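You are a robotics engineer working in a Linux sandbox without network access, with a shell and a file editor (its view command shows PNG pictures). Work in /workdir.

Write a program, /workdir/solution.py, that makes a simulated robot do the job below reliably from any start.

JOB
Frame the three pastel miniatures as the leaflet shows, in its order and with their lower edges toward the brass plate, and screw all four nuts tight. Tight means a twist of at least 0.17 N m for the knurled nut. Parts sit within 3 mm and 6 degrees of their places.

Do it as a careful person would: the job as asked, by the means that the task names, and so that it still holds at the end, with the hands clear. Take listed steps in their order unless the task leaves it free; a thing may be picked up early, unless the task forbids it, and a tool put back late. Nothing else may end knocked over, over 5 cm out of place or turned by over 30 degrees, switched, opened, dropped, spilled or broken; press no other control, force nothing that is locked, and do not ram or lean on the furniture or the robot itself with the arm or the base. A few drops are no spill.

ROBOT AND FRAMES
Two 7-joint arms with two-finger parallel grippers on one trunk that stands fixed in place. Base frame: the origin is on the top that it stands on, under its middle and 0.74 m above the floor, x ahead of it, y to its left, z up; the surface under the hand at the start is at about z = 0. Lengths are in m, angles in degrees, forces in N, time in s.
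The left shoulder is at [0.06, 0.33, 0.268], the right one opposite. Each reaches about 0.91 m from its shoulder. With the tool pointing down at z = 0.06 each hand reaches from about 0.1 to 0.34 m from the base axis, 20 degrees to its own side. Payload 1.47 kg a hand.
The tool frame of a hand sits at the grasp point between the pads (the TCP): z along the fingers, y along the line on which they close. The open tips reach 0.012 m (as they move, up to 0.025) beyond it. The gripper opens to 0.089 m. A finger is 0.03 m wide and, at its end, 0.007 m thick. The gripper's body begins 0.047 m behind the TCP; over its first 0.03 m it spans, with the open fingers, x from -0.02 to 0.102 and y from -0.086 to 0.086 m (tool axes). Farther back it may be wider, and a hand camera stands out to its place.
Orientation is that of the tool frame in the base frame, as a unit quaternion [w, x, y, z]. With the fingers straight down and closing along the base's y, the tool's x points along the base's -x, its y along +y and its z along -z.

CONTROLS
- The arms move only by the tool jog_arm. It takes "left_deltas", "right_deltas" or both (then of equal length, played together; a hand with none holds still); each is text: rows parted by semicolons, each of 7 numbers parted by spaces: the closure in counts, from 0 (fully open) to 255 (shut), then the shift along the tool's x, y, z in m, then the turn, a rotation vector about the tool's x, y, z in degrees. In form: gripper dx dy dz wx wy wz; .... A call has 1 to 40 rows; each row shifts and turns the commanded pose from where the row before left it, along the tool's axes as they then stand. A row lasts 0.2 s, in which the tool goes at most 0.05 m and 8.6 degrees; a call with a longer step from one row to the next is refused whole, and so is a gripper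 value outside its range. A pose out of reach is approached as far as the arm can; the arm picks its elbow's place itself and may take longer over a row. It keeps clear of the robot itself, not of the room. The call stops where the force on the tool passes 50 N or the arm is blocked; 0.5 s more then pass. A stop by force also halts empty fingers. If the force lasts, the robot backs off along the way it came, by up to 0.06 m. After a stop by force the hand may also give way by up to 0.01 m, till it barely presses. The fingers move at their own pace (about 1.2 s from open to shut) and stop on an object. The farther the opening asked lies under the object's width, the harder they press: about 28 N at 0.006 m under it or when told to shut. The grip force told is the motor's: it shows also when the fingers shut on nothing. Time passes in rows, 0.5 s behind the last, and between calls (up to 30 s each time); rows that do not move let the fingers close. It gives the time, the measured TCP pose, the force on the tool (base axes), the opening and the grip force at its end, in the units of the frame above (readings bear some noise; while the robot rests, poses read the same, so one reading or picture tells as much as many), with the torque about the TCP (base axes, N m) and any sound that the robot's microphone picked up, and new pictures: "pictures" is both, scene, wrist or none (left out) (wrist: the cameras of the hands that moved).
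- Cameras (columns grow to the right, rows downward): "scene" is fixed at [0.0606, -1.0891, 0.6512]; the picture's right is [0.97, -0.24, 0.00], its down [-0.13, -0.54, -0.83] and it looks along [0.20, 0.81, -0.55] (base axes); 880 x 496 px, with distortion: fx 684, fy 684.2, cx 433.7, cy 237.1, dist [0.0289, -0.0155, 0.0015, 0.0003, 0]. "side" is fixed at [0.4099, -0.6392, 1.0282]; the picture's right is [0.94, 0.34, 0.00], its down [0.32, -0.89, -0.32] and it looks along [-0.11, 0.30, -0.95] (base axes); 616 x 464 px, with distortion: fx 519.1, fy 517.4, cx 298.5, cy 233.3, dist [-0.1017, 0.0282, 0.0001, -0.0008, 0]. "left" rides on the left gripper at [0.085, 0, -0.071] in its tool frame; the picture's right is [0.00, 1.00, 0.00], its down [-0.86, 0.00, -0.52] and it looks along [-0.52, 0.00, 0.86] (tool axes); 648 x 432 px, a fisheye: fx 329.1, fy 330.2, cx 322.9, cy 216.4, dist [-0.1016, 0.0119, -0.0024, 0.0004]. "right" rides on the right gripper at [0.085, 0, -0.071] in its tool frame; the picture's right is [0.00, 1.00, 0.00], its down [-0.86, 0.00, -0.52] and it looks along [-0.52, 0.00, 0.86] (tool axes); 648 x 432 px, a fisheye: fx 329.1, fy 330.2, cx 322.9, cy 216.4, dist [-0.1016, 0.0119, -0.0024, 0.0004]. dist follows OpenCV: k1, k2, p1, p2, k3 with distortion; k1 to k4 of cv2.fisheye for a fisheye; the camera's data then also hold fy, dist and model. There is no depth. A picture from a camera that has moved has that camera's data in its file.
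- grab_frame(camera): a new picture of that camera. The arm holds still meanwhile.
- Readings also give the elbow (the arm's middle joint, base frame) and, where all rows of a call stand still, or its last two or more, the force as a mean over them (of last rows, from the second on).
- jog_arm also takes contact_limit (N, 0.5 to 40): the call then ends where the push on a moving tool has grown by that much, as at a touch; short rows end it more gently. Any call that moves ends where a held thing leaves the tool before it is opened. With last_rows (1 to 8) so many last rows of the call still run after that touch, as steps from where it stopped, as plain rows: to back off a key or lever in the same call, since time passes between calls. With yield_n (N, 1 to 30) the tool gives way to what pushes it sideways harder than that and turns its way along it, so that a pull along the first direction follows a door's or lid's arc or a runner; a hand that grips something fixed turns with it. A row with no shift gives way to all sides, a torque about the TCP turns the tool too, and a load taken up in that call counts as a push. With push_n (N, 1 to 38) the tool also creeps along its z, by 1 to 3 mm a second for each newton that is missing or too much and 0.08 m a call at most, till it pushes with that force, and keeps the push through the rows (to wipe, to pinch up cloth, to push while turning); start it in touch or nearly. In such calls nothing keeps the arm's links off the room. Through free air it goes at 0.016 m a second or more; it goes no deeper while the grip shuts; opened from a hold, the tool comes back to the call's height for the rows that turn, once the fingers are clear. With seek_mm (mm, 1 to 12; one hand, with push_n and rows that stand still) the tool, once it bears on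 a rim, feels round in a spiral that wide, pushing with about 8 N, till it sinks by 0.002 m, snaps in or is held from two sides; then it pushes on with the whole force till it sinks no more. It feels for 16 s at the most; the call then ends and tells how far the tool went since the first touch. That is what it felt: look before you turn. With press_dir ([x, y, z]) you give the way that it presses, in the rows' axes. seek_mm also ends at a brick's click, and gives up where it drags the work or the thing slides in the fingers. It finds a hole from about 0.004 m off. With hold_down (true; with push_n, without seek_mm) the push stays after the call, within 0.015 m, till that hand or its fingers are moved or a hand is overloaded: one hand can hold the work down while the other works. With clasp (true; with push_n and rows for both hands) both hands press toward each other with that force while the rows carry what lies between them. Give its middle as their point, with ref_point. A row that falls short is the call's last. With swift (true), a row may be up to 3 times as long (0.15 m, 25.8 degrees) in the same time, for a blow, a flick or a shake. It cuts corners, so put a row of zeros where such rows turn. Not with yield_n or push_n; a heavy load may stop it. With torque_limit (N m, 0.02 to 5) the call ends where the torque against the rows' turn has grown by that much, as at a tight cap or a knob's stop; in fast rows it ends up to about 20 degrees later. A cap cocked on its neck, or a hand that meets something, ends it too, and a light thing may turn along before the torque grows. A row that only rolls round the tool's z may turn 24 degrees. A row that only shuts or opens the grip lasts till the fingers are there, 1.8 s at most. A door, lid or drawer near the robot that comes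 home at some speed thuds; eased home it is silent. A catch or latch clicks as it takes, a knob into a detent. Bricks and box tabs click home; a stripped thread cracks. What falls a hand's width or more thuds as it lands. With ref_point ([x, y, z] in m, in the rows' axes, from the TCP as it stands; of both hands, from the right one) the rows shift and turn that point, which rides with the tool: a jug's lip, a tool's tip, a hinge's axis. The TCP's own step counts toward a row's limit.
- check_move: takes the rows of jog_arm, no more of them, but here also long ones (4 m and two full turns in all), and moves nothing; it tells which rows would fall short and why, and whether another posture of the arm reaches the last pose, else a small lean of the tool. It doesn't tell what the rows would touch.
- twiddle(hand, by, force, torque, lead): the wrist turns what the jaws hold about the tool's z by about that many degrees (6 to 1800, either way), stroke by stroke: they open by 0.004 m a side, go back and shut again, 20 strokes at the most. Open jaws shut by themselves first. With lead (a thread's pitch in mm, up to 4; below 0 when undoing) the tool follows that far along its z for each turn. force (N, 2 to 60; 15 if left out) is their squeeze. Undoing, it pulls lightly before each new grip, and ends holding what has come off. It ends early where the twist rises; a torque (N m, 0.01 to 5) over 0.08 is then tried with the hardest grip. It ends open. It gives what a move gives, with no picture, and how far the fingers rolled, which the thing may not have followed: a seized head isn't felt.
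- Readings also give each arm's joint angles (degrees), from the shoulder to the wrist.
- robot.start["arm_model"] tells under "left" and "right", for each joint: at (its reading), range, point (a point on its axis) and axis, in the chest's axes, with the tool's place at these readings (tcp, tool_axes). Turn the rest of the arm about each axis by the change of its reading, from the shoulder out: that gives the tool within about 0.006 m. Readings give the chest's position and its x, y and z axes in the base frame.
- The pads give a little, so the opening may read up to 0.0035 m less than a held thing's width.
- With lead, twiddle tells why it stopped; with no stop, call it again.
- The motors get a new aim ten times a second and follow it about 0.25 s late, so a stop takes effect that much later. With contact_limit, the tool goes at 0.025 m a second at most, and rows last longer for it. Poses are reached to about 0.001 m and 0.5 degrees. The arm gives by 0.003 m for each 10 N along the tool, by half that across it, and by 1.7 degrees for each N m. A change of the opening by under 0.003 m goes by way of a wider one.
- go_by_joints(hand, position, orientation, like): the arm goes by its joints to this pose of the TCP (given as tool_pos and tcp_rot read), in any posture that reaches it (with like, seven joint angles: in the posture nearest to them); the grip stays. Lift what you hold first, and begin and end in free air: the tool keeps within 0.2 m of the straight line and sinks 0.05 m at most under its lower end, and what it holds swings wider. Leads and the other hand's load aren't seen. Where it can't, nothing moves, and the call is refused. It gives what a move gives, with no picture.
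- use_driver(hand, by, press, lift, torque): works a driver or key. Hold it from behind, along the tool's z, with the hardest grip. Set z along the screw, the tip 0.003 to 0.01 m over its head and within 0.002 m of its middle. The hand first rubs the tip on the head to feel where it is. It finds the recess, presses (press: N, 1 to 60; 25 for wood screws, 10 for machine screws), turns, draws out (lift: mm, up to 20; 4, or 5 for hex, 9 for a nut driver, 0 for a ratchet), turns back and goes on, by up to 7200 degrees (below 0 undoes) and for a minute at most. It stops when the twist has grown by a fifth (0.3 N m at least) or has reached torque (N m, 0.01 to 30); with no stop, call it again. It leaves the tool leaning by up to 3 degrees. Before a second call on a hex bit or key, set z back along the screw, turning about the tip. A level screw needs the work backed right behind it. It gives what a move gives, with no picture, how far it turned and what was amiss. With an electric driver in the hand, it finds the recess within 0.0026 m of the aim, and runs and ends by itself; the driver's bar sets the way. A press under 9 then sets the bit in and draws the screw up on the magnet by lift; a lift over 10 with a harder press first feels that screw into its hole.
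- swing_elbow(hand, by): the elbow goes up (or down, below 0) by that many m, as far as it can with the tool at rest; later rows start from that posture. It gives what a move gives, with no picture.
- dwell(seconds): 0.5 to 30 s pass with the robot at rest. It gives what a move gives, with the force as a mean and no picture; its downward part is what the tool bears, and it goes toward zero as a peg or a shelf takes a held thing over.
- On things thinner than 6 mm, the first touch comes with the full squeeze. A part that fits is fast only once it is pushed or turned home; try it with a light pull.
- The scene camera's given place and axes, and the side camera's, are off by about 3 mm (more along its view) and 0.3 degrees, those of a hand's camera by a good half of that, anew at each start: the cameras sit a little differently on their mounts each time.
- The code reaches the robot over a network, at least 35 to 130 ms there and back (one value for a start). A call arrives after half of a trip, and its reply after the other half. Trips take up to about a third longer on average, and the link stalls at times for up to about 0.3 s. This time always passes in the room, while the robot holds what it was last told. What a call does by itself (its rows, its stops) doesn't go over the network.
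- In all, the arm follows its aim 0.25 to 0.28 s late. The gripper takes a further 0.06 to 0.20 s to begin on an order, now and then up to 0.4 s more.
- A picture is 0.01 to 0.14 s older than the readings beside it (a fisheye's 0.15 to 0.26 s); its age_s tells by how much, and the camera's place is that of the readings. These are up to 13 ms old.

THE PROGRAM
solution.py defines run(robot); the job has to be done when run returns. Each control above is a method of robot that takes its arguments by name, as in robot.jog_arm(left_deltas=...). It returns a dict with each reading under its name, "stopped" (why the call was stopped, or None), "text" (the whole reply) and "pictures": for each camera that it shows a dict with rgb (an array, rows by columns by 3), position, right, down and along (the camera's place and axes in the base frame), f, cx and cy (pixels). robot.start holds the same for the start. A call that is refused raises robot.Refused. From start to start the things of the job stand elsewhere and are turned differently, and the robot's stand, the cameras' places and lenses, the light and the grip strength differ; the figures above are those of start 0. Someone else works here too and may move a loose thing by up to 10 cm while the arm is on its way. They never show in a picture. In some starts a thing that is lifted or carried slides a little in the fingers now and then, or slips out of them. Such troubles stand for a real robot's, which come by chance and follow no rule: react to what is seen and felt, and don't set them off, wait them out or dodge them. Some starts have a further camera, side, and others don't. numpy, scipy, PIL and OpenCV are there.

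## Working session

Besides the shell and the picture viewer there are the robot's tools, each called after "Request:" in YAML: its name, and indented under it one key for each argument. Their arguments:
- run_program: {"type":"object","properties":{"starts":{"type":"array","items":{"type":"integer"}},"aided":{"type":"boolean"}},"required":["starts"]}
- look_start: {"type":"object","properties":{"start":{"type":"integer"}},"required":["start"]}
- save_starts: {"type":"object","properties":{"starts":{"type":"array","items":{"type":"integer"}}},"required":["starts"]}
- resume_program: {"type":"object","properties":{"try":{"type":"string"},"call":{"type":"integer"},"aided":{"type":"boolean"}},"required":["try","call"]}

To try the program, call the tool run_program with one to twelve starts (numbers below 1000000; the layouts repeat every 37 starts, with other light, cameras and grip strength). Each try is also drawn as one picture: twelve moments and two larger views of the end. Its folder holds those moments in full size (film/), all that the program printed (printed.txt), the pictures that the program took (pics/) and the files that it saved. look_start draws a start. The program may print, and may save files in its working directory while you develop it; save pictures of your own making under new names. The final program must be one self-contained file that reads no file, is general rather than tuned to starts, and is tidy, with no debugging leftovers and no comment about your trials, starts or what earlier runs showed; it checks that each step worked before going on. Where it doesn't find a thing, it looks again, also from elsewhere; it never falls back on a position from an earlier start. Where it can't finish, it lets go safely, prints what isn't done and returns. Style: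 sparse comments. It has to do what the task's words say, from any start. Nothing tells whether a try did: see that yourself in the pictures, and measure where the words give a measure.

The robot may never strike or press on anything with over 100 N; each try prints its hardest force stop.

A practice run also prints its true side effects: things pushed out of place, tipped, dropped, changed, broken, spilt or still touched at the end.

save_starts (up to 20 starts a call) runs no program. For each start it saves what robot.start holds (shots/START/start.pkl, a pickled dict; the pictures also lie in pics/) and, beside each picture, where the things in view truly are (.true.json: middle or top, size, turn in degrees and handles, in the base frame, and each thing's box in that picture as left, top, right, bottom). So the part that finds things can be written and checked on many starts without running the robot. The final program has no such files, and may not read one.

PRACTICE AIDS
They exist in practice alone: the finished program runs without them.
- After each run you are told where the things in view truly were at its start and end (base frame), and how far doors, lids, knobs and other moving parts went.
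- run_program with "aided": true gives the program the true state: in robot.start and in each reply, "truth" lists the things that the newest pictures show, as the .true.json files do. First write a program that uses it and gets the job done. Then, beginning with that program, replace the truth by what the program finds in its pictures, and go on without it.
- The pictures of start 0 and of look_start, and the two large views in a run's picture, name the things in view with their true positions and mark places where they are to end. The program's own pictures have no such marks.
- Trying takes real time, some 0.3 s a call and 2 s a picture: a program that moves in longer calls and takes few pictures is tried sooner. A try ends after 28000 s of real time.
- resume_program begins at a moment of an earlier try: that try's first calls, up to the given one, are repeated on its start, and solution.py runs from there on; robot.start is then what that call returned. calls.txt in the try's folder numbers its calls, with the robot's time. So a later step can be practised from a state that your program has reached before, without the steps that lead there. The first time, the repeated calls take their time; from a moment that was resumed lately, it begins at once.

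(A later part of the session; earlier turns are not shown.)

```bash
cd /workdir && cat dev/p6_hand.py dev/p7_bench.py
```

```text
# ---------------------------------------------------------------- one arm and its hand

class Hand:
    def __init__(self, robot, side, readings):
        self.robot, self.side, self.readings = robot, side, readings
        self.chain = Chain(robot.start["arm_model"][side],
                           pose(readings["chest position"], np.array(readings["chest axes"]).T))
        self.mount, self.aim, self.asked = MOUNT, self.pose, OPEN
        self.load = self.hold = self.grip = self.waits = None
        self.parked = False

    def read(self, name):
        return self.readings[f"{self.side}_{name}"]

    @property
    def pose(self):
        w, x, y, z = self.read("tcp_rot")
        return pose(self.read("tool_pos"), Rotation.from_quat([x, y, z, w]).as_matrix())

    @property
    def joints(self):
        return np.radians(self.read("joint angles"))

    @property
    def holds(self):
        return self.read("gripper_force") > 5 and self.read("opening") > self.asked + 0.0015

    def shape(self):
        """The hand and its load in the tool frame."""
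        balls = hand_balls(self.read("opening"))
        return np.vstack([balls, placed(self.hold, part_balls(self.load.kind))]) if self.load else balls

    def balls(self, opaque=False):
        shape = hand_balls(self.read("opening")) if opaque and self.load and self.load.kind == "pane" else self.shape()
        return np.vstack([self.chain.balls(self.joints)[1], placed(self.pose, shape)])

    def call(self, control, **arguments):
        try:
            reply = getattr(self.robot, control)(**arguments)
        except self.robot.Refused as refusal:
            raise Trouble(f"{control} was refused: {refusal}")
        self.readings.update(reply)
        if self.load and not self.holds:
            part, self.load, self.aim = self.load, None, self.pose
            part.T = self.pose @ self.hold
            raise Trouble(f"the {part.name} slipped out of the fingers")
        return reply

    def arrive(self, goal, reply):
        distance, angle = gap(goal, self.pose)
        if reply["stopped"] or distance > 0.005 or angle > 3:
            self.aim = self.pose
            raise Trouble(reply["stopped"] or f"the {self.side} hand fell short")
        self.aim = goal

    def rows(self, start, goal, opening, step):
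        distance, angle = gap(start, goal)
        n = int(max(1, np.ceil(distance / step), np.ceil(angle / min(8, 600 * step))))
        closure = int(np.clip(round((OPEN - opening) / 0.0003496), 0, 255))
        poses = [between(start, goal, i / n) for i in range(n + 1)]
        steps = [inv(a) @ b for a, b in zip(poses, poses[1:])]
        return [f"{closure} " + " ".join(f"{v:.6f}" for v in np.r_[s[:3, 3], np.degrees(rotvec(s[:3, :3]))])
                for s in steps]

    def follow(self, path, step=0.02):
        """Goes through pairs of tool pose and opening."""
        rows, start, self.parked = [], self.aim, False
        for goal, opening in path:
            rows += self.rows(start, goal, opening, step)
            start, self.asked = goal, opening
        for i in range(0, len(rows), 40):
            reply = self.call("jog_arm", **{f"{self.side}_deltas": "; ".join(rows[i:i + 40])})
            if reply["stopped"]:
                break
        self.arrive(start, reply)

    def move(self, *poses, step=0.02):
        self.follow([(T, self.asked) for T in poses], step)

    def feel(self, goal, force, step=0.002):
        """Goes toward the goal until something pushes back; tells how far short of it that was."""
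        way, self.parked = goal[:3, 3] - self.aim[:3, 3], False
        rows = self.rows(self.aim, goal, self.asked, max(step, np.linalg.norm(way) / 39))[:40]
        reply = self.call("jog_arm", contact_limit=force, **{f"{self.side}_deltas": "; ".join(rows)})
        if not reply["stopped"]:
            self.arrive(goal, reply)
            return 0.0
        short = float(np.clip((goal[:3, 3] - self.pose[:3, 3]) @ unit(way), 1e-6, np.linalg.norm(way)))
        self.aim = between(goal, self.aim, short / np.linalg.norm(way))
        return short

    def press(self, force, rows):
        """Pushes straight down, giving way to all sides, so that a part finds its own way onto a stud."""
        self.call("jog_arm", push_n=force, yield_n=1, press_dir=(-self.aim[2, :3]).tolist(),
                  **{f"{self.side}_deltas": "; ".join(self.rows(self.aim, self.aim, self.asked, 0.02) * rows)})
        self.aim = self.pose

    def strain(self):
        self.call("dwell", seconds=0.6)
        return np.r_[self.read("ft_force"), self.read("wrist_torque")]

    def open(self, opening, rows=1):
        if opening > self.asked:
            self.load = None
        self.follow([(self.aim, min(opening, OPEN))] * rows)

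    def swing(self, q, goal):
        x, y, z, w = Rotation.from_matrix(goal[:3, :3]).as_quat().tolist()
        self.parked = False
        self.arrive(goal, self.call("go_by_joints", hand=self.side, position=goal[:3, 3].tolist(),
                                    orientation=[w, x, y, z], like=np.degrees(q).tolist()))

    def look(self):
        self.call("dwell", seconds=0.5)
        view = View(self.robot.grab_frame(camera=self.side)["pictures"][self.side], self.pose @ self.mount)
        view.tool = self.pose
        view.blank(placed(self.pose, hand_balls(self.read("opening"))))
        return view


class Space:
    """What one arm has to keep clear of, and how it gets about in between."""

    def __init__(self, hand, balls, boxes):
        self.chain, self.boxes = hand.chain, boxes
        self.balls = np.vstack([MAST, balls])
        self.foot = hand.chain.balls(hand.joints)[1][:7]

    def tool_room(self, T, shape):
        balls = placed(T, shape)
        return min(room_to_boxes(balls, self.boxes), room_to_balls(balls, np.vstack([self.balls, self.foot])) - 0.01)

    def arm_room(self, q, shape, margin):
        T, links = self.chain.balls(q)
        hand = placed(T, shape)
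        return min(room_to_boxes(links[7:], self.boxes) - 0.015, room_to_boxes(hand, self.boxes) - margin,
                   room_to_balls(np.vstack([links[9:], hand]), self.balls) - 0.012,
                   room_to_balls(np.vstack([links[22:], hand]), links[:13]) - 0.012)

    def follow(self, q, poses):
        """The joint angles at each pose, when the arm goes on from q by small moves."""
        run = [q]
        for T in poses:
            run.append(self.chain.solve(T, run[-1]))
            if run[-1] is None or np.abs(run[-1] - run[-2]).max() > 0.8:
                return None
        return run

    def serves(self, q, poses, shape):
        run = self.follow(q, poses)
        return run is not None and all(self.arm_room(later, shape, -1) >= 0 for later in run[1:])

    def postures(self, poses, shape, margin=0.01):
        """Joint angles for the first pose from which the others follow by small moves."""
        if self.tool_room(poses[0], shape) >= margin:
            for seed in self.chain.seeds(poses[0]):
                q = self.chain.solve(poses[0], seed)
                if q is not None and self.arm_room(q, shape, margin) >= 0 and self.serves(q, poses[1:], shape):
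                    yield q

    def posture(self, poses, shape):
        return next(self.postures(poses, shape), None)

    def ease(self, q, poses):
        """The least room on such a run, counting the joints' distance from their stops too."""
        return min(min(self.arm_room(now, hand_balls(OPEN), -1), 0.2 * (now - self.chain.low).min(),
                       0.2 * (self.chain.high - now).min()) for now in self.follow(q, poses))

    def carry(self, q, start, poses, shape):
        """A run of tool poses that takes a load from start to the first pose, and the joint angles at its end."""
        if self.posture(poses, shape) is not None:
            slack = min(0, self.arm_room(q, shape, 0.008) - 0.002)
            for path in self.chain.arcs(start, poses[0]):
                run = self.follow(q, path)
                if (run and self.serves(run[-1], poses[1:], shape)
                        and all(self.arm_room(now, shape, 0.008) >= slack for now in run[1:])):
                    return path, run[-1]
        return None

    def route(self, start, end, shape):
        """Joint angles to go through, each leg a straight and nearly level run of the joints."""
        slack = min(0, self.arm_room(start, shape, 0.008) - 0.002)

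        def clear(a, b):
            n = int(np.abs(b - a).max() / 0.05) + 2
            return all(self.arm_room(a + (b - a) * s, shape, 0.008) >= slack
                       for s in sorted(np.arange(1, n) / n, key=lambda s: abs(s - 0.5)))

        def lifted(q, height):
            above = self.chain.solve(raised(self.chain.forward(q)[0], height), q)
            return q if above is None else above

        def detour(spread):
            return np.clip((start + end) / 2 + random.normal(0, spread, 7), self.chain.low, self.chain.high)

        random = np.random.default_rng(0)
        ways = itertools.chain([[]], ([lifted(start, h), lifted(end, h)] for h in (0.04, 0.1, 0.18)),
                               ([lifted(start, 0.06), detour(0.2 + 0.005 * i), lifted(end, 0.06)] for i in range(120)))
        for way in ways:
            stops = [start, *way, end]
            if all(clear(a, b) for a, b in zip(stops, stops[1:])):
                return [q for a, b in zip(stops, stops[1:]) for q in self.legs(a, b)]
        return None

    def legs(self, a, b):
        ends = [self.chain.forward(q)[0][:3, 3] for q in (a, b)]
        middle = self.chain.forward((a + b) / 2)[0][:3, 3]
        if (np.linalg.norm(middle - np.mean(ends, 0)) > 0.1 or middle[2] < min(ends[0][2], ends[1][2]) - 0.02):
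            return self.legs(a, (a + b) / 2) + self.legs((a + b) / 2, b)
        return [b] if np.abs(b - a).max() > 1e-6 else []


# ---------------------------------------------------------------- the bench: what is where

class Part:
    def __init__(self, kind, name, T=None, support=1.0):
        self.kind, self.name, self.T, self.support = kind, name, T, support
        self.seat, self.face, self.tight = None, None, False

    @property
    def middle(self):
        return middle_of(self.kind, self.T)

    def is_near(self, other, distance):
        return other.T is not None and np.linalg.norm((other.middle - self.middle)[:2]) < distance

    def box(self, margin=0.0):
        return box(self.T, np.add(SIZE[self.kind], [2 * margin, 2 * margin, 0]))


class Bench:
    GAZE = unit([-0.26, 0, 0.966])

    def __init__(self, robot):
        self.robot = robot
        readings = dict(robot.start)
        self.left, self.right = self.hands = [Hand(robot, side, readings) for side in ("left", "right")]
        self.frame = self.board = self.leaflet = self.grey = None
        self.pane = Part("pane", "pane")
        self.parts, self.failed = [self.pane], []

    @property
    def main(self):
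        return self.by_reach(self.frame[:3, 3])[0]

    @property
    def stand(self):
        """Where the pane lies while it is on its rests."""
        return self.board @ pose([*PANE_STAND, REST_TOP + SIZE["pane"][2]], rot(Z, -90))

    def other(self, hand):
        return self.right if hand is self.left else self.left

    def fixtures(self):
        """The table and, once the board is known, what stands round it: rests, leaflet, wall, peg rail, shelf."""
        boxes = [block(np.eye(4), [-2, -2, -1], [2, 2, 0])]
        if self.board is not None:
            B, (x, y) = self.board, PANE_STAND
            boxes += [block(B, [*BOARD_MIDDLE - BOARD_HALF, -0.1], [*BOARD_MIDDLE + BOARD_HALF, BOARD_TOP]),
                      *(box(B @ pose([x, y + side, REST_TOP]), (0.07, 0.01, 0.03)) for side in (-0.072, 0.072)),
                      self.leaflet_box(),
                      block(B, [-2, 0.32, 0], [2, 1, 2]), block(B, [-0.53, 0.23, 0.38], [0.13, 1, 0.52]),
                      block(B, [-2, 0.07, 0.7], [2, 1, 2])]
        return boxes

    def leaflet_box(self):
        if self.leaflet is None:
            return block(self.board @ pose([0, 0.105, 0.006], LEAFLET_SLOPE), [-0.285, -0.007, -0.3], [0.285, 0.31, 0])
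        return block(self.leaflet @ pose(R=LEAFLET_SLOPE), [-0.213, -0.007, -0.3], [0.213, 0.3, 0.003])

    def frame_boxes(self):
        if self.frame is None:
            return []
        return [box(self.frame, SIZE["frame"])] + [
            box(self.frame @ pose([*stud, STUD_TOP - MAT_TOP]), (0.006, 0.006, STUD_TOP - MAT_TOP)) for stud in STUDS]

    def part_boxes(self, but=None):
        return [p.box(0 if p.seat is not None else 0.002) for p in self.parts if p.T is not None and p is not but]

    def off_board(self, points):
        """How far each point lies outside the board's two pairs of edges."""
        return np.abs(apply(inv(self.board), points)[..., :2] - BOARD_MIDDLE) - BOARD_HALF

    def resting(self, kind, middle, yaw, on_side=False):
        """The poses a part can lie in with its middle over this point: flat, propped up, or on top of things."""
        (w, l, t), R = SIZE[kind], rot(Z, yaw)
        span = (t, 0.004 if kind == "nut" else l) if on_side else (w, l)
        foot = sheet(pose(R=R), *np.array(span) / 2, min(span) / 12).reshape(-1, 3)
        foot = foot[np.linalg.norm(foot, axis=1) < (0.0115 if kind == "nut" else l)]
        others = [p.box() for p in self.parts if p.T is not None and (p.kind != "pane" or middle[2] > 0.024)
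                  and (p.kind != kind or np.linalg.norm((p.middle - middle)[:2]) > 0.015)]
        bare, poses = self.fixtures()[:2], []
        near = [b for b in self.fixtures()[2:4] + self.frame_boxes() + others
                if room_to_boxes(np.array([[*middle, l / 2 + w / 4]]), [b]) < 0.02]
        for boxes in [bare, bare + near][:1 + bool(near)]:
            for aside in 0.004 * np.vstack([0 * Z, self.board[:3, :2].T, -self.board[:3, :2].T]):
                T = shifted(settled(foot, middle + aside, (w if on_side else t) / 2, boxes), -aside)
                T = T @ pose(R=R @ rot(Y, 90 * on_side)) @ pose([0, 0, t / 2])
                if all(distance > 0.003 or angle > 0.3 / l for distance, angle in (gap(T, P) for P in poses)):
                    poses.append(T)
        return poses

    def space(self, hand, but=None, alone=False):
        """What the hand must avoid; alone supposes the other arm has been parked."""
        other = self.other(hand)
        balls = other.balls()
        if alone and not other.parked:
            T, q = self.parking(other)[0]
            balls = np.vstack([other.chain.balls(q)[1], placed(T, other.shape())])
        return Space(hand, balls, self.fixtures() + self.frame_boxes() + self.part_boxes(but))

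    def go(self, hand, *poses):
        """Takes the empty hand to the first pose, in a posture that also serves the others; tells if it got there."""
        space, shape = self.space(hand), hand.shape()
        for q in itertools.islice(space.postures(poses, shape), 4):
            route = space.route(hand.joints, q, shape)
            try:
                if route is not None:
                    for stop in route[:-1]:
                        hand.swing(stop, hand.chain.forward(stop)[0])
                    hand.swing(q, poses[0])
                    return True
            except Trouble:
                continue
        return False

    def carry(self, hand, *poses):
        found = self.space(hand).carry(hand.joints, hand.aim, poses, hand.shape())
        if found is None:
            raise Trouble(f"there is no way to carry the {hand.load.name}")
        hand.move(*found[0], step=0.025)

    def parking(self, hand):
        """Tool poses and joint angles at which the hand can wait, those most out of the other arm's way first."""
        if hand.waits is None:
            space, shape = Space(hand, MAST, self.fixtures()), hand_balls(OPEN)
            busy = np.linspace(self.other(hand).chain.shoulder, apply(self.board, [0.05, -0.1, 0]), 6)
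            spots = [pose(hand.chain.shoulder * [1, 1, 0] + rot(Z, a) @ [span, 0, 0.26], downward(a + turn))
                     for a in range(-120, 121, 10) for span, turn in ((0.42, 0), (0.3, 0), (0.3, 90), (0.3, -90))]
            spots = [T for T in spots
                     if abs(apply(inv(self.board), T[:3, 3])[0]) < 0.85 and space.tool_room(T, shape) > 0.06]
            spots.sort(key=lambda T: -room_to_balls(placed(T, shape), np.c_[busy, np.zeros(6)]))
            found = ((T, q) for T in spots for q in itertools.islice(space.postures([T], shape, 0.06), 1))
            hand.waits = list(itertools.islice(found, 8))
        return hand.waits

    def park(self, hand):
        if not hand.parked:
            if not any(self.go(hand, T) for T, _ in self.parking(hand)):
                raise Trouble(f"the {hand.side} hand has no place to wait")
            hand.parked = True

    def look(self, hand):
        view = hand.look()
        view.blank(np.vstack([MAST, self.other(hand).balls(opaque=True), hand.balls()[:26]]))
        return view

    def gazes(self, hand, target, distance, yaws, leans=(0, 12, -12, 25, -25)):
        """Tool poses from which the camera has the target in the free half of its picture."""
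        outward = (target - hand.chain.shoulder) * [1, 1, 0]
        for lean, yaw in itertools.product(leans, yaws):
            R = rot(np.cross(outward, Z), lean) @ downward(yaw)
            yield pose(target - R @ (hand.mount[:3, 3] + distance * self.GAZE), R)

    def look_at(self, hand, target, distance, yaws=None):
        if yaws is None:
            now, outward = heading(hand.aim[:3, 0]), heading(target - hand.chain.shoulder)
            yaws = sorted(outward + np.arange(-135, 136, 45), key=lambda yaw: abs(wrapped(yaw - now)))
        for T in self.gazes(hand, target, distance, yaws):
            if self.space(hand).tool_room(T, hand.shape()) > 0.025 and self.go(hand, T):
                return self.look(hand)
        return None

    def look_from(self, hand, eye, points):
        """A picture from this very place, with the points clear of the fingers."""
        across, now = np.cross(eye - hand.chain.shoulder, Z), heading(hand.aim[:3, 0])
        for lean, turn in itertools.product((0, 15, -15, 30), sorted(range(-180, 180, 30), key=abs)):
            R = rot(across, lean) @ downward(now + turn)
            T = pose(eye - R @ hand.mount[:3, 3], R)
            x, y, z = apply(inv(T @ hand.mount), points).T
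            if ((np.abs(x) < z) & (y > -0.62 * z) & (y < 0.16 * z)).all():
                if self.space(hand).tool_room(T, hand.shape()) > 0.02 and self.go(hand, T):
                    return self.look(hand)
        return None

    def by_reach(self, point):
        return sorted(self.hands, key=lambda hand: abs(np.linalg.norm((point - hand.chain.shoulder)[:2]) - 0.42))

    def glances(self):
        """The pictures of the start, then new ones from higher up and turned aside."""
        start = self.robot.start["pictures"]
        for name in sorted(start, key=lambda name: name not in ("left", "right")):
            view = View(start[name])
            view.blank(np.vstack([hand.balls() for hand in self.hands]))
            yield view
        for hand in self.hands:
            place, yaw = hand.aim[:3, 3] + 0.07 * Z, heading(hand.aim[:3, 0])
            for turn in (0, 60, 120, -60, -120):
                if self.go(hand, pose(place, downward(yaw + turn))):
                    yield self.look(hand)

    def find_frame(self):
        for view in self.glances():
            likeness, T = spot_frame(view)
            if likeness > 0.6:
                T, support = fit_frame([view], T, radii=(6, 3))
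                if support > 0.8:
                    self.frame, self.board = T, level(T, 0)
                    return
        raise Trouble("the frame is not in sight")

    def check_frame(self, views):
        hiders = [p.box(0.001) for p in self.parts if p.T is not None and p.kind != "pane"] + self.frame_boxes()[1:]
        hiders += [box(raised(h.pose @ h.hold, 0.001), np.add(SIZE[h.load.kind], 0.002)) for h in self.hands
                   if h.load and h.load.kind != "pane"]
        T, support = fit_frame(views, self.frame, hiders, (6, 3, 3))
        if support < 0.6:
            T, support = fit_frame(views, T, hiders, (20, 12, 6, 3))
        if support < 0.6:
            likeness, T = spot_frame(views[0])
            T, support = fit_frame(views, T, hiders) if likeness > 0.4 else (T, 0)
            if support < 0.6 or gap(T, self.frame)[1] > 90:
                raise Trouble("the frame cannot be made out")
        distance, angle = gap(T, self.frame)
        self.frame = T
        for part in self.parts:
            if part.seat is not None:
                part.T = T @ part.seat
        if distance > 0.012 or angle > 6:
            raise Trouble("the frame has moved")

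    def calibrate(self, hand):
        """Measures the frame from all round it, and with it the place of this hand's camera."""
        self.park(self.other(hand))
        outward, views = heading(self.frame[:3, 3] - hand.chain.shoulder), []
        for farther in (0, 0.05):
            for turn, x, distance in ((-140, 0.05, 0.19), (-70, -0.05, 0.24), (0, 0, 0.17), (70, 0.05, 0.24),
                                      (140, -0.05, 0.19)):
                yaws = outward + turn * np.array([1, 0.8, 0.6])
                views += filter(None, [self.look_at(hand, apply(self.frame, [x, 0, 0]), distance + farther, yaws)])
            frame, mount, support = fit_mount(views, self.frame, hand.mount)
            if len(views) >= 3 and support > 0.75:
                self.frame, hand.mount = frame, mount
                return views
            with contextlib.suppress(Trouble):
                self.check_frame(views[-1:])
            views = []
        raise Trouble("the frame could not be measured")

    def measure_fixtures(self, views):
        board, support = fit(views, level(self.frame, 0), board_outline, other_colour, [0.01, 0.01, 0, 0, 0, 3])
        if support > 0.55:
            self.board = board
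        tries = [fit(views, self.board @ pose([x, 0.12, 0.006]), leaflet_outline, whiter_inside,
                     [0.01, 0.01, 0, 0, 0, 2], (16, 8, 4), faint=0.06) for x in np.linspace(-0.06, 0.06, 7)]
        leaflet, support = max(tries, key=lambda found: found[1])
        if support > 0.75:
            self.leaflet = leaflet
```

```bash
cd /workdir && cat dev/p7_scout.py dev/p9_job.py
```

```text
class Scout(Bench):
    """Keeps the list of loose parts in step with the pictures."""
    SEARCHED = (-0.48, -0.44), (0.48, 0.15)
    OVERVIEW = (-0.33, -0.04), (-0.25, -0.26), (0, -0.2), (0.28, -0.26), (0.3, -0.01)

    def loose(self, name=None):
        return [p for p in self.parts if p.seat is None and p.T is not None and p.kind != "pane"
                and name in (None, p.name)]

    def ground(self, point, radius):
        """A grid at the height of the parts' tops: round a point, or over the whole bench."""
        low, high = np.array(self.SEARCHED)
        if point is not None:
            middle = apply(inv(self.board), point)[:2]
            low, high = np.maximum(low, middle - radius), np.minimum(high, middle + radius)
        points = sheet(self.board @ pose([*(low + high) / 2, 0.012]), *np.maximum(high - low, 0.1) / 2, CELL)
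        points[..., 2] += np.interp(self.off_board(points).max(-1), [-0.02, 0.03], [BOARD_TOP, 0])
        return points

    @staticmethod
    def covers(kind, T, points, margin):
        local = apply(inv(level(T, 0)), points - (middle_of(kind, T) - T[:3, 3]))
        if kind == "nut":
            return np.hypot(local[..., 0], local[..., 1]) < SIZE[kind][0] / 2 + margin
        return (np.abs(local[..., :2]) < np.array(SIZE[kind][:2]) / 2 + margin).all(-1)

    @staticmethod
    def fit_part(kind, guesses, views, radii=(6, 3, 3)):
        """The best fit from these guesses, each also tried a little aside; a part flat on the bench stays so."""
        best = guesses[0], 0.0
        asides = {"miniature": [(0.004, 0), (0, 0.004)], "bar": [(0, 0.006)], "nut": []}[kind]
        for aside in [np.zeros(2), *np.array(asides), *-np.array(asides)]:
            for T in guesses:
                doubt = [0.004, 0.004, 0, 0, 0, 4]
                if tilt_of(T) > 1 or T[2, 3] > BOARD_TOP + SIZE[kind][2] + 0.002:
                    doubt = [0.002, 0.002, 0.002, 5, 5, 0] if kind == "nut" else [0.004, 0.004, 0.0015, 3, 3, 4]
                found = fit(views, T @ pose([*aside, 0]), OUTLINES[kind], other_colour, doubt, radii)
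                best = max(best, found, key=lambda found: found[1])
            if best[1] > 0.85:
                break
        return best

    def recognise(self, kind, T, views):
        """The name of the part whose outline lies at T, and T with that part's sides the right way round."""
        if kind == "miniature":
            return name_picture(views, T, self.grey)
        if kind == "bar":
            holes = [hollowness(views, T @ pose([0, y, 0])) for y in STUDS[:2, 1]]
            return (kind, T) if min((hole for hole in holes if hole is not None), default=0) > 0.12 else None
        top, bottom = (hollowness(views, end) for end in (T, flipped(kind, T)))
        if (top or 0) > 0.25 or (top is None and bottom is not None and bottom < 0.15):
            T = flipped(kind, T)
        return (kind, T) if goldenness(views, T, self.grey) > 0.35 else None

    def examine(self, kind, point, yaw, views, most=3):
        """The part of this kind that lies at the point, if there is one."""
        views = best_views(views, point, most)
        T, support = self.fit_part(kind, self.resting(kind, point, yaw), views)
        if kind == "nut" and 0.3 < support < 0.75:
            lying = [T for turn in range(0, 180, 15) for T in self.resting(kind, point, turn, on_side=True)
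                     if abs(tilt_of(T) - 90) < 1]
            other = self.fit_part(kind, lying or [T], views)
            if other[1] > support + 0.08:
                T, support = other
        named = support > 0.55 and self.recognise(kind, T, views)
        return Part(kind, *named, support) if named else None

    def sightings(self, views, ground, kinds, shown):
        image, clear = chart(views, ground)
        shown = shown & (clear > 1)
        if self.grey is None:
            self.grey = np.median(image[shown & (self.off_board(ground).max(-1) < 0)], 0)
        image -= self.grey
        edges, found = edges_by_heading(image, shown), []
        for kind in kinds:
            for cell, yaw in spot_nuts(edges, image, shown) if kind == "nut" else spot_boxes(kind, edges, image):
                part = shown[cell] and self.examine(kind, ground[cell], yaw + heading(self.board[:3, 0]), views)
                if part and not any(part.is_near(p, 0.004) for p in self.parts if p.seat is not None and p.name == part.name):
                    found.append(part)
                    shown &= ~self.covers(kind, part.T, ground, 0.007)
        return found

    def is_gone(self, part, views):
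        corners = apply(part.T, rectangle(0, 0, *np.array(SIZE[part.kind][:2]) / 2 + 0.004)[:, 0])
        return (max(clarity(view, corners).min() for view in views) > 4
                and not self.examine(part.kind, part.middle, heading(part.T[:3, 0]), views))

    def notice(self, views, point=None, radius=0.15, but=None):
        """Brings the list up to date from new pictures: everywhere, or round a point."""
        if not views:
            return
        ground = self.ground(point, radius)
        seen = self.sightings(views, ground, OUTLINES, ~self.covers("frame", self.frame, ground, 0.003))
        for part in self.loose():
            same = [p for p in seen if p.name == part.name and (part.is_near(p, 0.015) or part.kind == "miniature")]
            seen = [p for p in seen if p not in same]
            if part is but:
                continue
            if same:
                part.T = same[0].T
            elif self.is_gone(part, views):
                self.parts.remove(part)
        self.parts += seen

    def missing(self):
        return [name for name, count in NEEDED.items() if sum(p.name == name for p in self.parts) < count]

    def notice_perched(self, views, point):
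        """Looks for the missing parts on top of the frame, the pane and the other parts round a point."""
        ground = self.ground(point, 0.15)
        for name in self.missing() if views else ():
            known = [p for p in self.parts if p.name == name]
            seen = [part for z in np.arange(0.028, 0.065, 0.008)
                    for part in self.sightings(views, ground * [1, 1, 0] + z * Z, [kind_of(name)], True)
                    if part.name == name and not any(part.is_near(p, 0.012) for p in known)]
            self.parts += sorted(seen, key=lambda part: part.support)[-1:]

    def locate(self, part, fresh, earlier=()):
        """Measures a part anew; the fresh pictures must show it by themselves, in case it has just been moved."""
        kind, before = part.kind, part.T
        T, support = self.fit_part(kind, [before], fresh, (10, 5, 3))
        first = Part(kind, part.name, T)
        for views in (fresh + list(earlier), fresh) if support > 0.55 else ():
            seen = self.examine(kind, first.middle, heading(T[:3, 0]), views, 6)
            if seen and seen.name == part.name and seen.is_near(first, 0.003):
                part.T = seen.T @ pose(R=rot(Z, heading(seen.T[:3, :3].T @ before[:3, 0]) * (kind == "nut")))
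                return
        raise Trouble(f"the {part.name} is not where it was seen")

    def look_round(self, point):
        """Pictures of a place from three sides."""
        point, views = np.r_[point[:2], 0.02], []
        for hand in self.by_reach(point):
            self.park(self.other(hand))
            outward = heading(point - hand.chain.shoulder)
            for side in (60, 180, -60):
                eyes = (point + rot(Z, outward + side + turn) @ [out, 0, up]
                        for out, up in ((0.085, 0.19), (0.06, 0.26)) for turn in (0, 30, -30))
                views += itertools.islice(filter(None, (self.look_from(hand, eye, point[None]) for eye in eyes)), 1)
            if len(views) > 1:
                break
        self.notice(views, point, 0.2)
        self.notice_perched(views, point)
        return views

    def tour(self, hand, places, distance):
        places = [place for place in apply(self.board, [[x, y, 0] for x, y in places]) if self.by_reach(place)[0] is hand]
        if places:
            self.park(self.other(hand))
        return list(filter(None, (self.look_at(hand, place, distance) for place in places)))

    def search(self, closely):
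        places = itertools.product((-0.36, -0.18, 0, 0.18, 0.36), (-0.32, -0.16, 0.02)) if closely else self.OVERVIEW
        places, distance = list(places), 0.2 if closely else 0.3
        self.notice([view for hand in self.hands for view in self.tour(hand, places, distance)])

    def find(self, name):
        """A loose part of this name; if none is known, the bench, the frame and the pane are searched for it."""
        for search in (lambda: self.search(closely=False), lambda: self.look_round(self.frame[:3, 3]),
                       lambda: self.search(closely=True), lambda: self.look_round(self.stand[:3, 3])):
            if not self.loose(name):
                search()
        if not self.loose(name):
            raise Trouble(f"no loose {name} is to be seen")
        return self.loose(name)[0]

    def find_pane(self, views):
        """Measures the pane where it was last known; failing that, wherever its faint outline shows."""
        def measured(T):
            return fit(best_views(views, T[:3, 3], 4), T, pane_outline, other_colour, [0.01, 0.01, 0, 0, 0, 4], faint=0.04)

        T, support = measured(self.pane.T)
        if support < 0.45:
            ground = sheet(level(self.pane.T, self.stand[2, 3]), 0.28, 0.28, CELL)
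            image, clear = chart(views, ground)
            spots = spot_boxes("pane", edges_by_heading(image * np.float32([4, 2, 2]), clear > 1), image)
            T, support = max((measured(pose(ground[cell], rot(Z, yaw + heading(self.pane.T[:3, 0]))))
                              for cell, yaw in spots), key=lambda found: found[1], default=(T, 0))
        if support >= 0.45:
            self.pane.T = T
        return support >= 0.45

    def survey(self):
        self.find_frame()
        self.pane.T, views = self.stand, []
        for hand in self.other(self.main), self.main:
            views += self.calibrate(hand)
            self.measure_fixtures(views)
            self.pane.T = self.stand
            views += self.tour(hand, self.OVERVIEW, 0.28)
        self.notice(views)
        self.find_pane(views)
        if self.missing():
            self.search(closely=True)


# ---------------------------------------------------------------- the pane

class EdgeGrip:
    """Holds the pane by its near edge, one finger under it, skewed so that the wrist keeps clear of the robot.

    The lower finger's deeper side crosses that edge at x, with its tip in by depth."""
    WIDE, SHUT = 0.056, SIZE["pane"][2]

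    def __init__(self, skew, side, x, depth):
        self.skew, self.side, self.x, self.depth = skew, side, x, depth
        ahead = rot(Z, -skew) @ Y
        self.R = from_axes(np.cross(-side * Z, ahead), -side * Z, ahead)
        self.T = self.tool(np.eye(4), 0, self.SHUT, depth)

    @classmethod
    def planned(cls, skew, shift):
        side, slant = np.sign(skew), np.radians(skew)
        return cls(skew, side, shift - side * 0.015 / np.cos(slant), 0.021 + 0.015 * abs(np.tan(slant)))

    def as_held(self, hold):
        tool = inv(hold)
        tip = apply(tool, [-0.015, 0, reach(self.SHUT)])
        depth = (tip[1] + SIZE["pane"][1] / 2) / tool[1, 2]
        return EdgeGrip(90 - heading(tool[:3, 2]), self.side, tip[0] - depth * tool[0, 2], depth)

    def tool(self, pane, dip, opening, depth):
        edge = pose([self.x, -SIZE["pane"][1] / 2, -self.SHUT], rot(np.cross(Z, self.R[:, 2]), dip) @ self.R)
        return pane @ edge @ pose([0.015, -self.side * opening / 2, depth - reach(opening)])

    def path(self, pane, hinge, keys):
        """Tool poses and openings through keys of the pane's tilt, the fingers' dip, opening and depth."""
        keys = np.array(keys, float)
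        steps = [np.linspace(a, b, 2 + int(np.max(np.abs(b - a) / [1.5, 2, 0.004, 0.002])))[1:]
                 for a, b in zip(keys, keys[1:])]
        return [(self.tool(tipped(pane, hinge, tilt), dip, opening, depth), opening)
                for tilt, dip, opening, depth in np.vstack([keys[:1], *steps])]

    def lift(self, pane):
        return self.path(pane, 0.035, [(0, 26, self.WIDE, self.depth), (5, 17, self.WIDE, self.depth),
                                       (15, 0, self.WIDE, self.depth), (15, 0, 0.012, self.depth)])

    def taking(self, pane):
        outside, lift = self.tool(pane, 26, self.WIDE, -0.012), self.lift(pane)
        return [raised(outside, 0.04), outside, lift[0][0], lift[-1][0], raised(lift[-1][0], 0.08)]

    def putting(self, seat):
        down = self.lowering(seat)
        return [over_studs(seat, 0.06) @ self.T, down[0][0], down[-1][0], backed(down[-1][0], 0.04)]

    def lowering(self, seat):
        return self.path(seat, 0.058, [(TILT, 0, self.SHUT, self.depth), (TILT, 6, 0.016, self.depth),
                                       (TILT - 0.5, 14, 0.036, self.depth - 0.004), (8, 20, 0.052, 0.016),
                                       (0, 27, 0.052, 0.009)])


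TILT = 12
PANE_SEAT = pose([0, 0, SIZE["bar"][2] + SIZE["pane"][2]])


def tipped(pane, hinge, tilt):
    """The pane with its near edge raised about a line on its underside."""
    return pane @ turned_about([0, hinge, -SIZE["pane"][2]], X, -tilt)


def over_studs(seat, height):
    """The tipped pane with its far holes straight over their studs."""
    T, hole = tipped(seat, 0.058, TILT), [0, STUDS[1, 1], -SIZE["pane"][2] / 2]
    return shifted(T, (apply(seat, hole) - apply(T, hole)) * [1, 1, 0] + height * Z)


class Framer(Handler):
    pane_home = None

    def pane_plan(self):
        """The hand and grip with the most room to take the pane to the studs, and the pane as it faces them."""
        plans, pane, seat = [], self.pane, self.frame @ PANE_SEAT
        for shift in (0, 0.012, -0.012, 0.025, -0.025):
            for hand, turn, skew in itertools.product(self.hands, (0, 180), (10, 20, 28, 35, -10, -20, -28, -35)):
                grip, space = EdgeGrip.planned(skew, shift), self.space(hand, pane, alone=True)
                T, wide = pane.T @ pose(R=rot(Z, turn)), hand_balls(grip.WIDE)
                take, put = grip.taking(T), grip.putting(seat)
                if min(space.tool_room(at, wide) for at in take[1:3]) < 0.002:
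                    continue
                first = space.posture(take, wide)
                found = first is not None and space.carry(space.follow(first, take)[-1], take[-1], put,
                                                          loaded_shape("pane", grip.SHUT, inv(grip.T)))
                if found:
                    room = min(space.ease(first, take), space.ease(found[1], put), 0.025)
                    plans.append((room - 0.0005 * len(found[0]) - abs(skew) / 9000, hand, grip, T))
            if plans and max(plan[0] for plan in plans) > 0.008:
                break
        if not plans:
            raise Trouble("no hand can take the pane to the frame")
        return max(plans, key=lambda plan: plan[0])[1:]

    def take_pane(self):
        pane, views = self.pane, []
        for point in apply(pane.T, [[0, 0, 0], [0.08, 0, 0], [-0.08, 0, 0]]):
            hand = self.by_reach(point)[0]
            self.park(self.other(hand))
            views += filter(None, [self.look_at(hand, point, 0.2)])
        self.notice(views, pane.middle, 0.22)
        if not self.find_pane(views) and not self.find_pane(self.look_round(pane.middle)):
            raise Trouble("the pane is not to be seen")
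        hand, grip, pane.T = self.pane_plan()
        self.pane_home = pane.T
        self.park(self.other(hand))
        hand.open(grip.WIDE)
        _, outside, under, *_ = poses = grip.taking(pane.T)
        if not self.go(hand, *poses):
            raise Trouble("the hand has no way to the pane")
        hand.move(raised(outside, -0.003))
        if hand.feel(raised(under, -0.003), 4) > 0.002:
            raise Trouble("the finger met something on its way under the pane")
        hand.follow(grip.lift(pane.T))
        hand.open(0, rows=3)
        if not hand.holds:
            raise Trouble("the fingers did not close on the pane")
        hand.load, hand.hold, hand.grip, pane.T = pane, inv(grip.T) @ pose([0, 0.008, 0]), grip, None
        hand.move(poses[-1], step=0.012)
        return hand

    def fit_pane(self, views, guess, doubt):
        """Finds the pane by those of its edges that do not show against the frame."""
        solid = np.vstack([rectangle(0, 0, 0.1312, 0.0612, z)[:, 0] for z in (-0.015, 0)]
                          + [rectangle(0, 0, 0.129, 0.059, SIZE["bar"][2])[:, 0]])
        views, best = [view.without(apply(self.frame, solid)) for view in views], (guess, 0.0)
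        for off in sorted(itertools.product((0, 1, -1), (0, 1, -1, 2, -2), (0, 1, -1)), key=np.linalg.norm):
            start = guess @ pose([0.006 * off[0], 0.006 * off[1], 0], rot(Z, 3 * off[2]))
            best = max(best, fit(views, start, pane_outline, veiled_inside, doubt, (12, 6, 3), faint=0.04),
                       key=lambda found: found[1])
            if best[1] > 0.7:
                break
        return best

    def watch_pane(self, hand):
        """The other hand measures the held pane and the frame in the same pictures, from over each far corner.

        Tells whether it finds the pane where it was thought to be."""
        T, watcher, views = hand.pose @ hand.hold, self.other(hand), []
        for side in sorted((1, -1), key=lambda side: np.linalg.norm(apply(T, side * X) - watcher.aim[:3, 3])):
            corner = apply(T, [[0.13 * side, 0.06, 0], [0.13 * side, 0.02, 0], [0.09 * side, 0.06, 0]])
            tries = (self.look_from(watcher, apply(self.frame, [x * side, 0.015, 0.18]), corner)
                     for x in (0.085, 0.04, 0, -0.04))
            views += itertools.islice(filter(None, tries), 1)
        self.check_frame(views)
        T, support = self.fit_pane(views, T, [0.01, 0.01, 0.002, 1.5, 1, 5])
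        if support < 0.5:
            raise Trouble("the pane cannot be made out in the fingers")
        before, hand.hold = hand.hold, inv(hand.pose) @ T
        return gap(before, hand.hold)[0] < 0.003

    def hook_pane(self, hand, seat):
        """Lets the far holes down on their studs; tells whether both went on."""
        hand.move(over_studs(seat, 0.015) @ inv(hand.hold))
        free = hand.strain()
        for _ in range(4):
            short = hand.feel(over_studs(seat, 0.001) @ inv(hand.hold), 4)
            push = hand.strain() - free
            if push[2] > 2.5 or abs(push[3:] @ seat[:3, 1]) > 0.22:
                return False
            if short < 0.001:
                return True
        return False

    def lay_pane(self, hand):
        pane, grip = hand.load, hand.grip
        self.carry(hand, *grip.putting(self.frame @ PANE_SEAT))
        hand.move(over_studs(self.frame @ PANE_SEAT, 0.028) @ inv(hand.hold), step=0.015)
        self.watch_pane(hand)
        for aside in (0, 0, -0.001, 0.001, -0.002, 0.002):
            for height in (0.017, 0.021, 0.025):
                hand.move(over_studs(self.frame @ PANE_SEAT, height) @ inv(hand.hold), step=0.015)
                if self.watch_pane(hand):
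                    break
            self.park(self.other(hand))
            seat = self.frame @ PANE_SEAT @ pose([0, aside, 0])
            if self.hook_pane(hand, seat):
                break
        else:
            raise Trouble("the pane does not go onto the studs")
        down = grip.as_held(hand.hold).lowering(seat)
        hand.load = None
        hand.follow(down)
        pane.T = seat
        self.withdraw(hand)
        self.park(self.other(self.main))
        if abs(self.touch(self.main, PANE_SEAT[:3, 3], 5)) > 0.0025:
            raise Trouble("the pane does not lie on the bars")
        pane.seat = PANE_SEAT

    def put_pane_back(self, hand):
        grip = hand.grip.as_held(hand.hold)
        _, outside, _, lifted, top = grip.taking(self.pane_home)
        self.carry(hand, top, lifted)
        hand.move(lifted, step=0.012)
        hand.load, self.pane.T = None, self.pane_home
        hand.follow(grip.lift(self.pane_home)[::-1] + [(raised(outside, -0.003), grip.WIDE)])

    def withdraw(self, hand):
        """Backs the empty hand out from between the parts, and up."""
        if hand.holds:
            hand.open(hand.read("opening") + 0.012, rows=2)
        if hand.pose[2, 3] < 0.1:
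            with contextlib.suppress(Trouble):
                hand.move(backed(hand.aim, 0.024), step=0.01)
            hand.move(raised(hand.aim, 0.045), step=0.015)

    def empty_hands(self):
        for hand in self.hands:
            with contextlib.suppress(Trouble):
                if hand.load is self.pane:
                    hand.move(raised(hand.aim, max(0.001, 0.1 - hand.aim[2, 3])), step=0.012)
                    self.park(self.other(hand))
                    self.put_pane_back(hand)
                elif hand.load:
                    hand.move(self.above(hand.load, hand.aim @ hand.hold) @ inv(hand.hold), step=0.012)
                    self.lay_down(hand)
            with contextlib.suppress(Trouble):
                self.withdraw(hand)

    def mount(self, part):
        if part is self.pane:
            return self.lay_pane(self.take_pane())
        hand, direct = self.take(part)
        if not direct:
            self.lay_down(hand)
        elif part.kind == "nut":
            self.screw_on(hand)
        else:
            self.insert(hand)

    def recover(self, part):
        """Frees the hands, forgets the part and looks for it afresh."""
        self.empty_hands()
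        if part in self.loose():
            self.parts.remove(part)
            with contextlib.suppress(Trouble):
                self.look_round(part.middle)

    def undone(self):
        """The names of the parts that are not yet in place, in the leaflet's order."""
        done = collections.Counter(p.name for p in self.parts if p.seat is not None and (p.kind != "nut" or p.tight))
        return [name for name, count in NEEDED.items() for _ in range(count - done[name])]

    def assemble(self):
        self.survey()
        tries = collections.Counter()
        while self.undone():
            name, left = self.undone()[0], len(self.undone())
            tries[left] += 1
            if tries[left] > 8:
                raise Trouble(f"the {name} could not be put in")
            part = self.pane if name == "pane" else self.find(name)
            try:
                self.mount(part)
            except Trouble as trouble:
                print(f"Trying again: {trouble}.")
                self.recover(part)


def run(robot):
    framer = Framer(robot)
    try:
        framer.assemble()
    except Trouble as trouble:
        print(f"Stopped: {trouble}. Not done: {', '.join(framer.undone())}.")
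        framer.empty_hands()
    for hand in framer.hands if framer.board is not None else ():
        with contextlib.suppress(Trouble):
            framer.park(hand)
```

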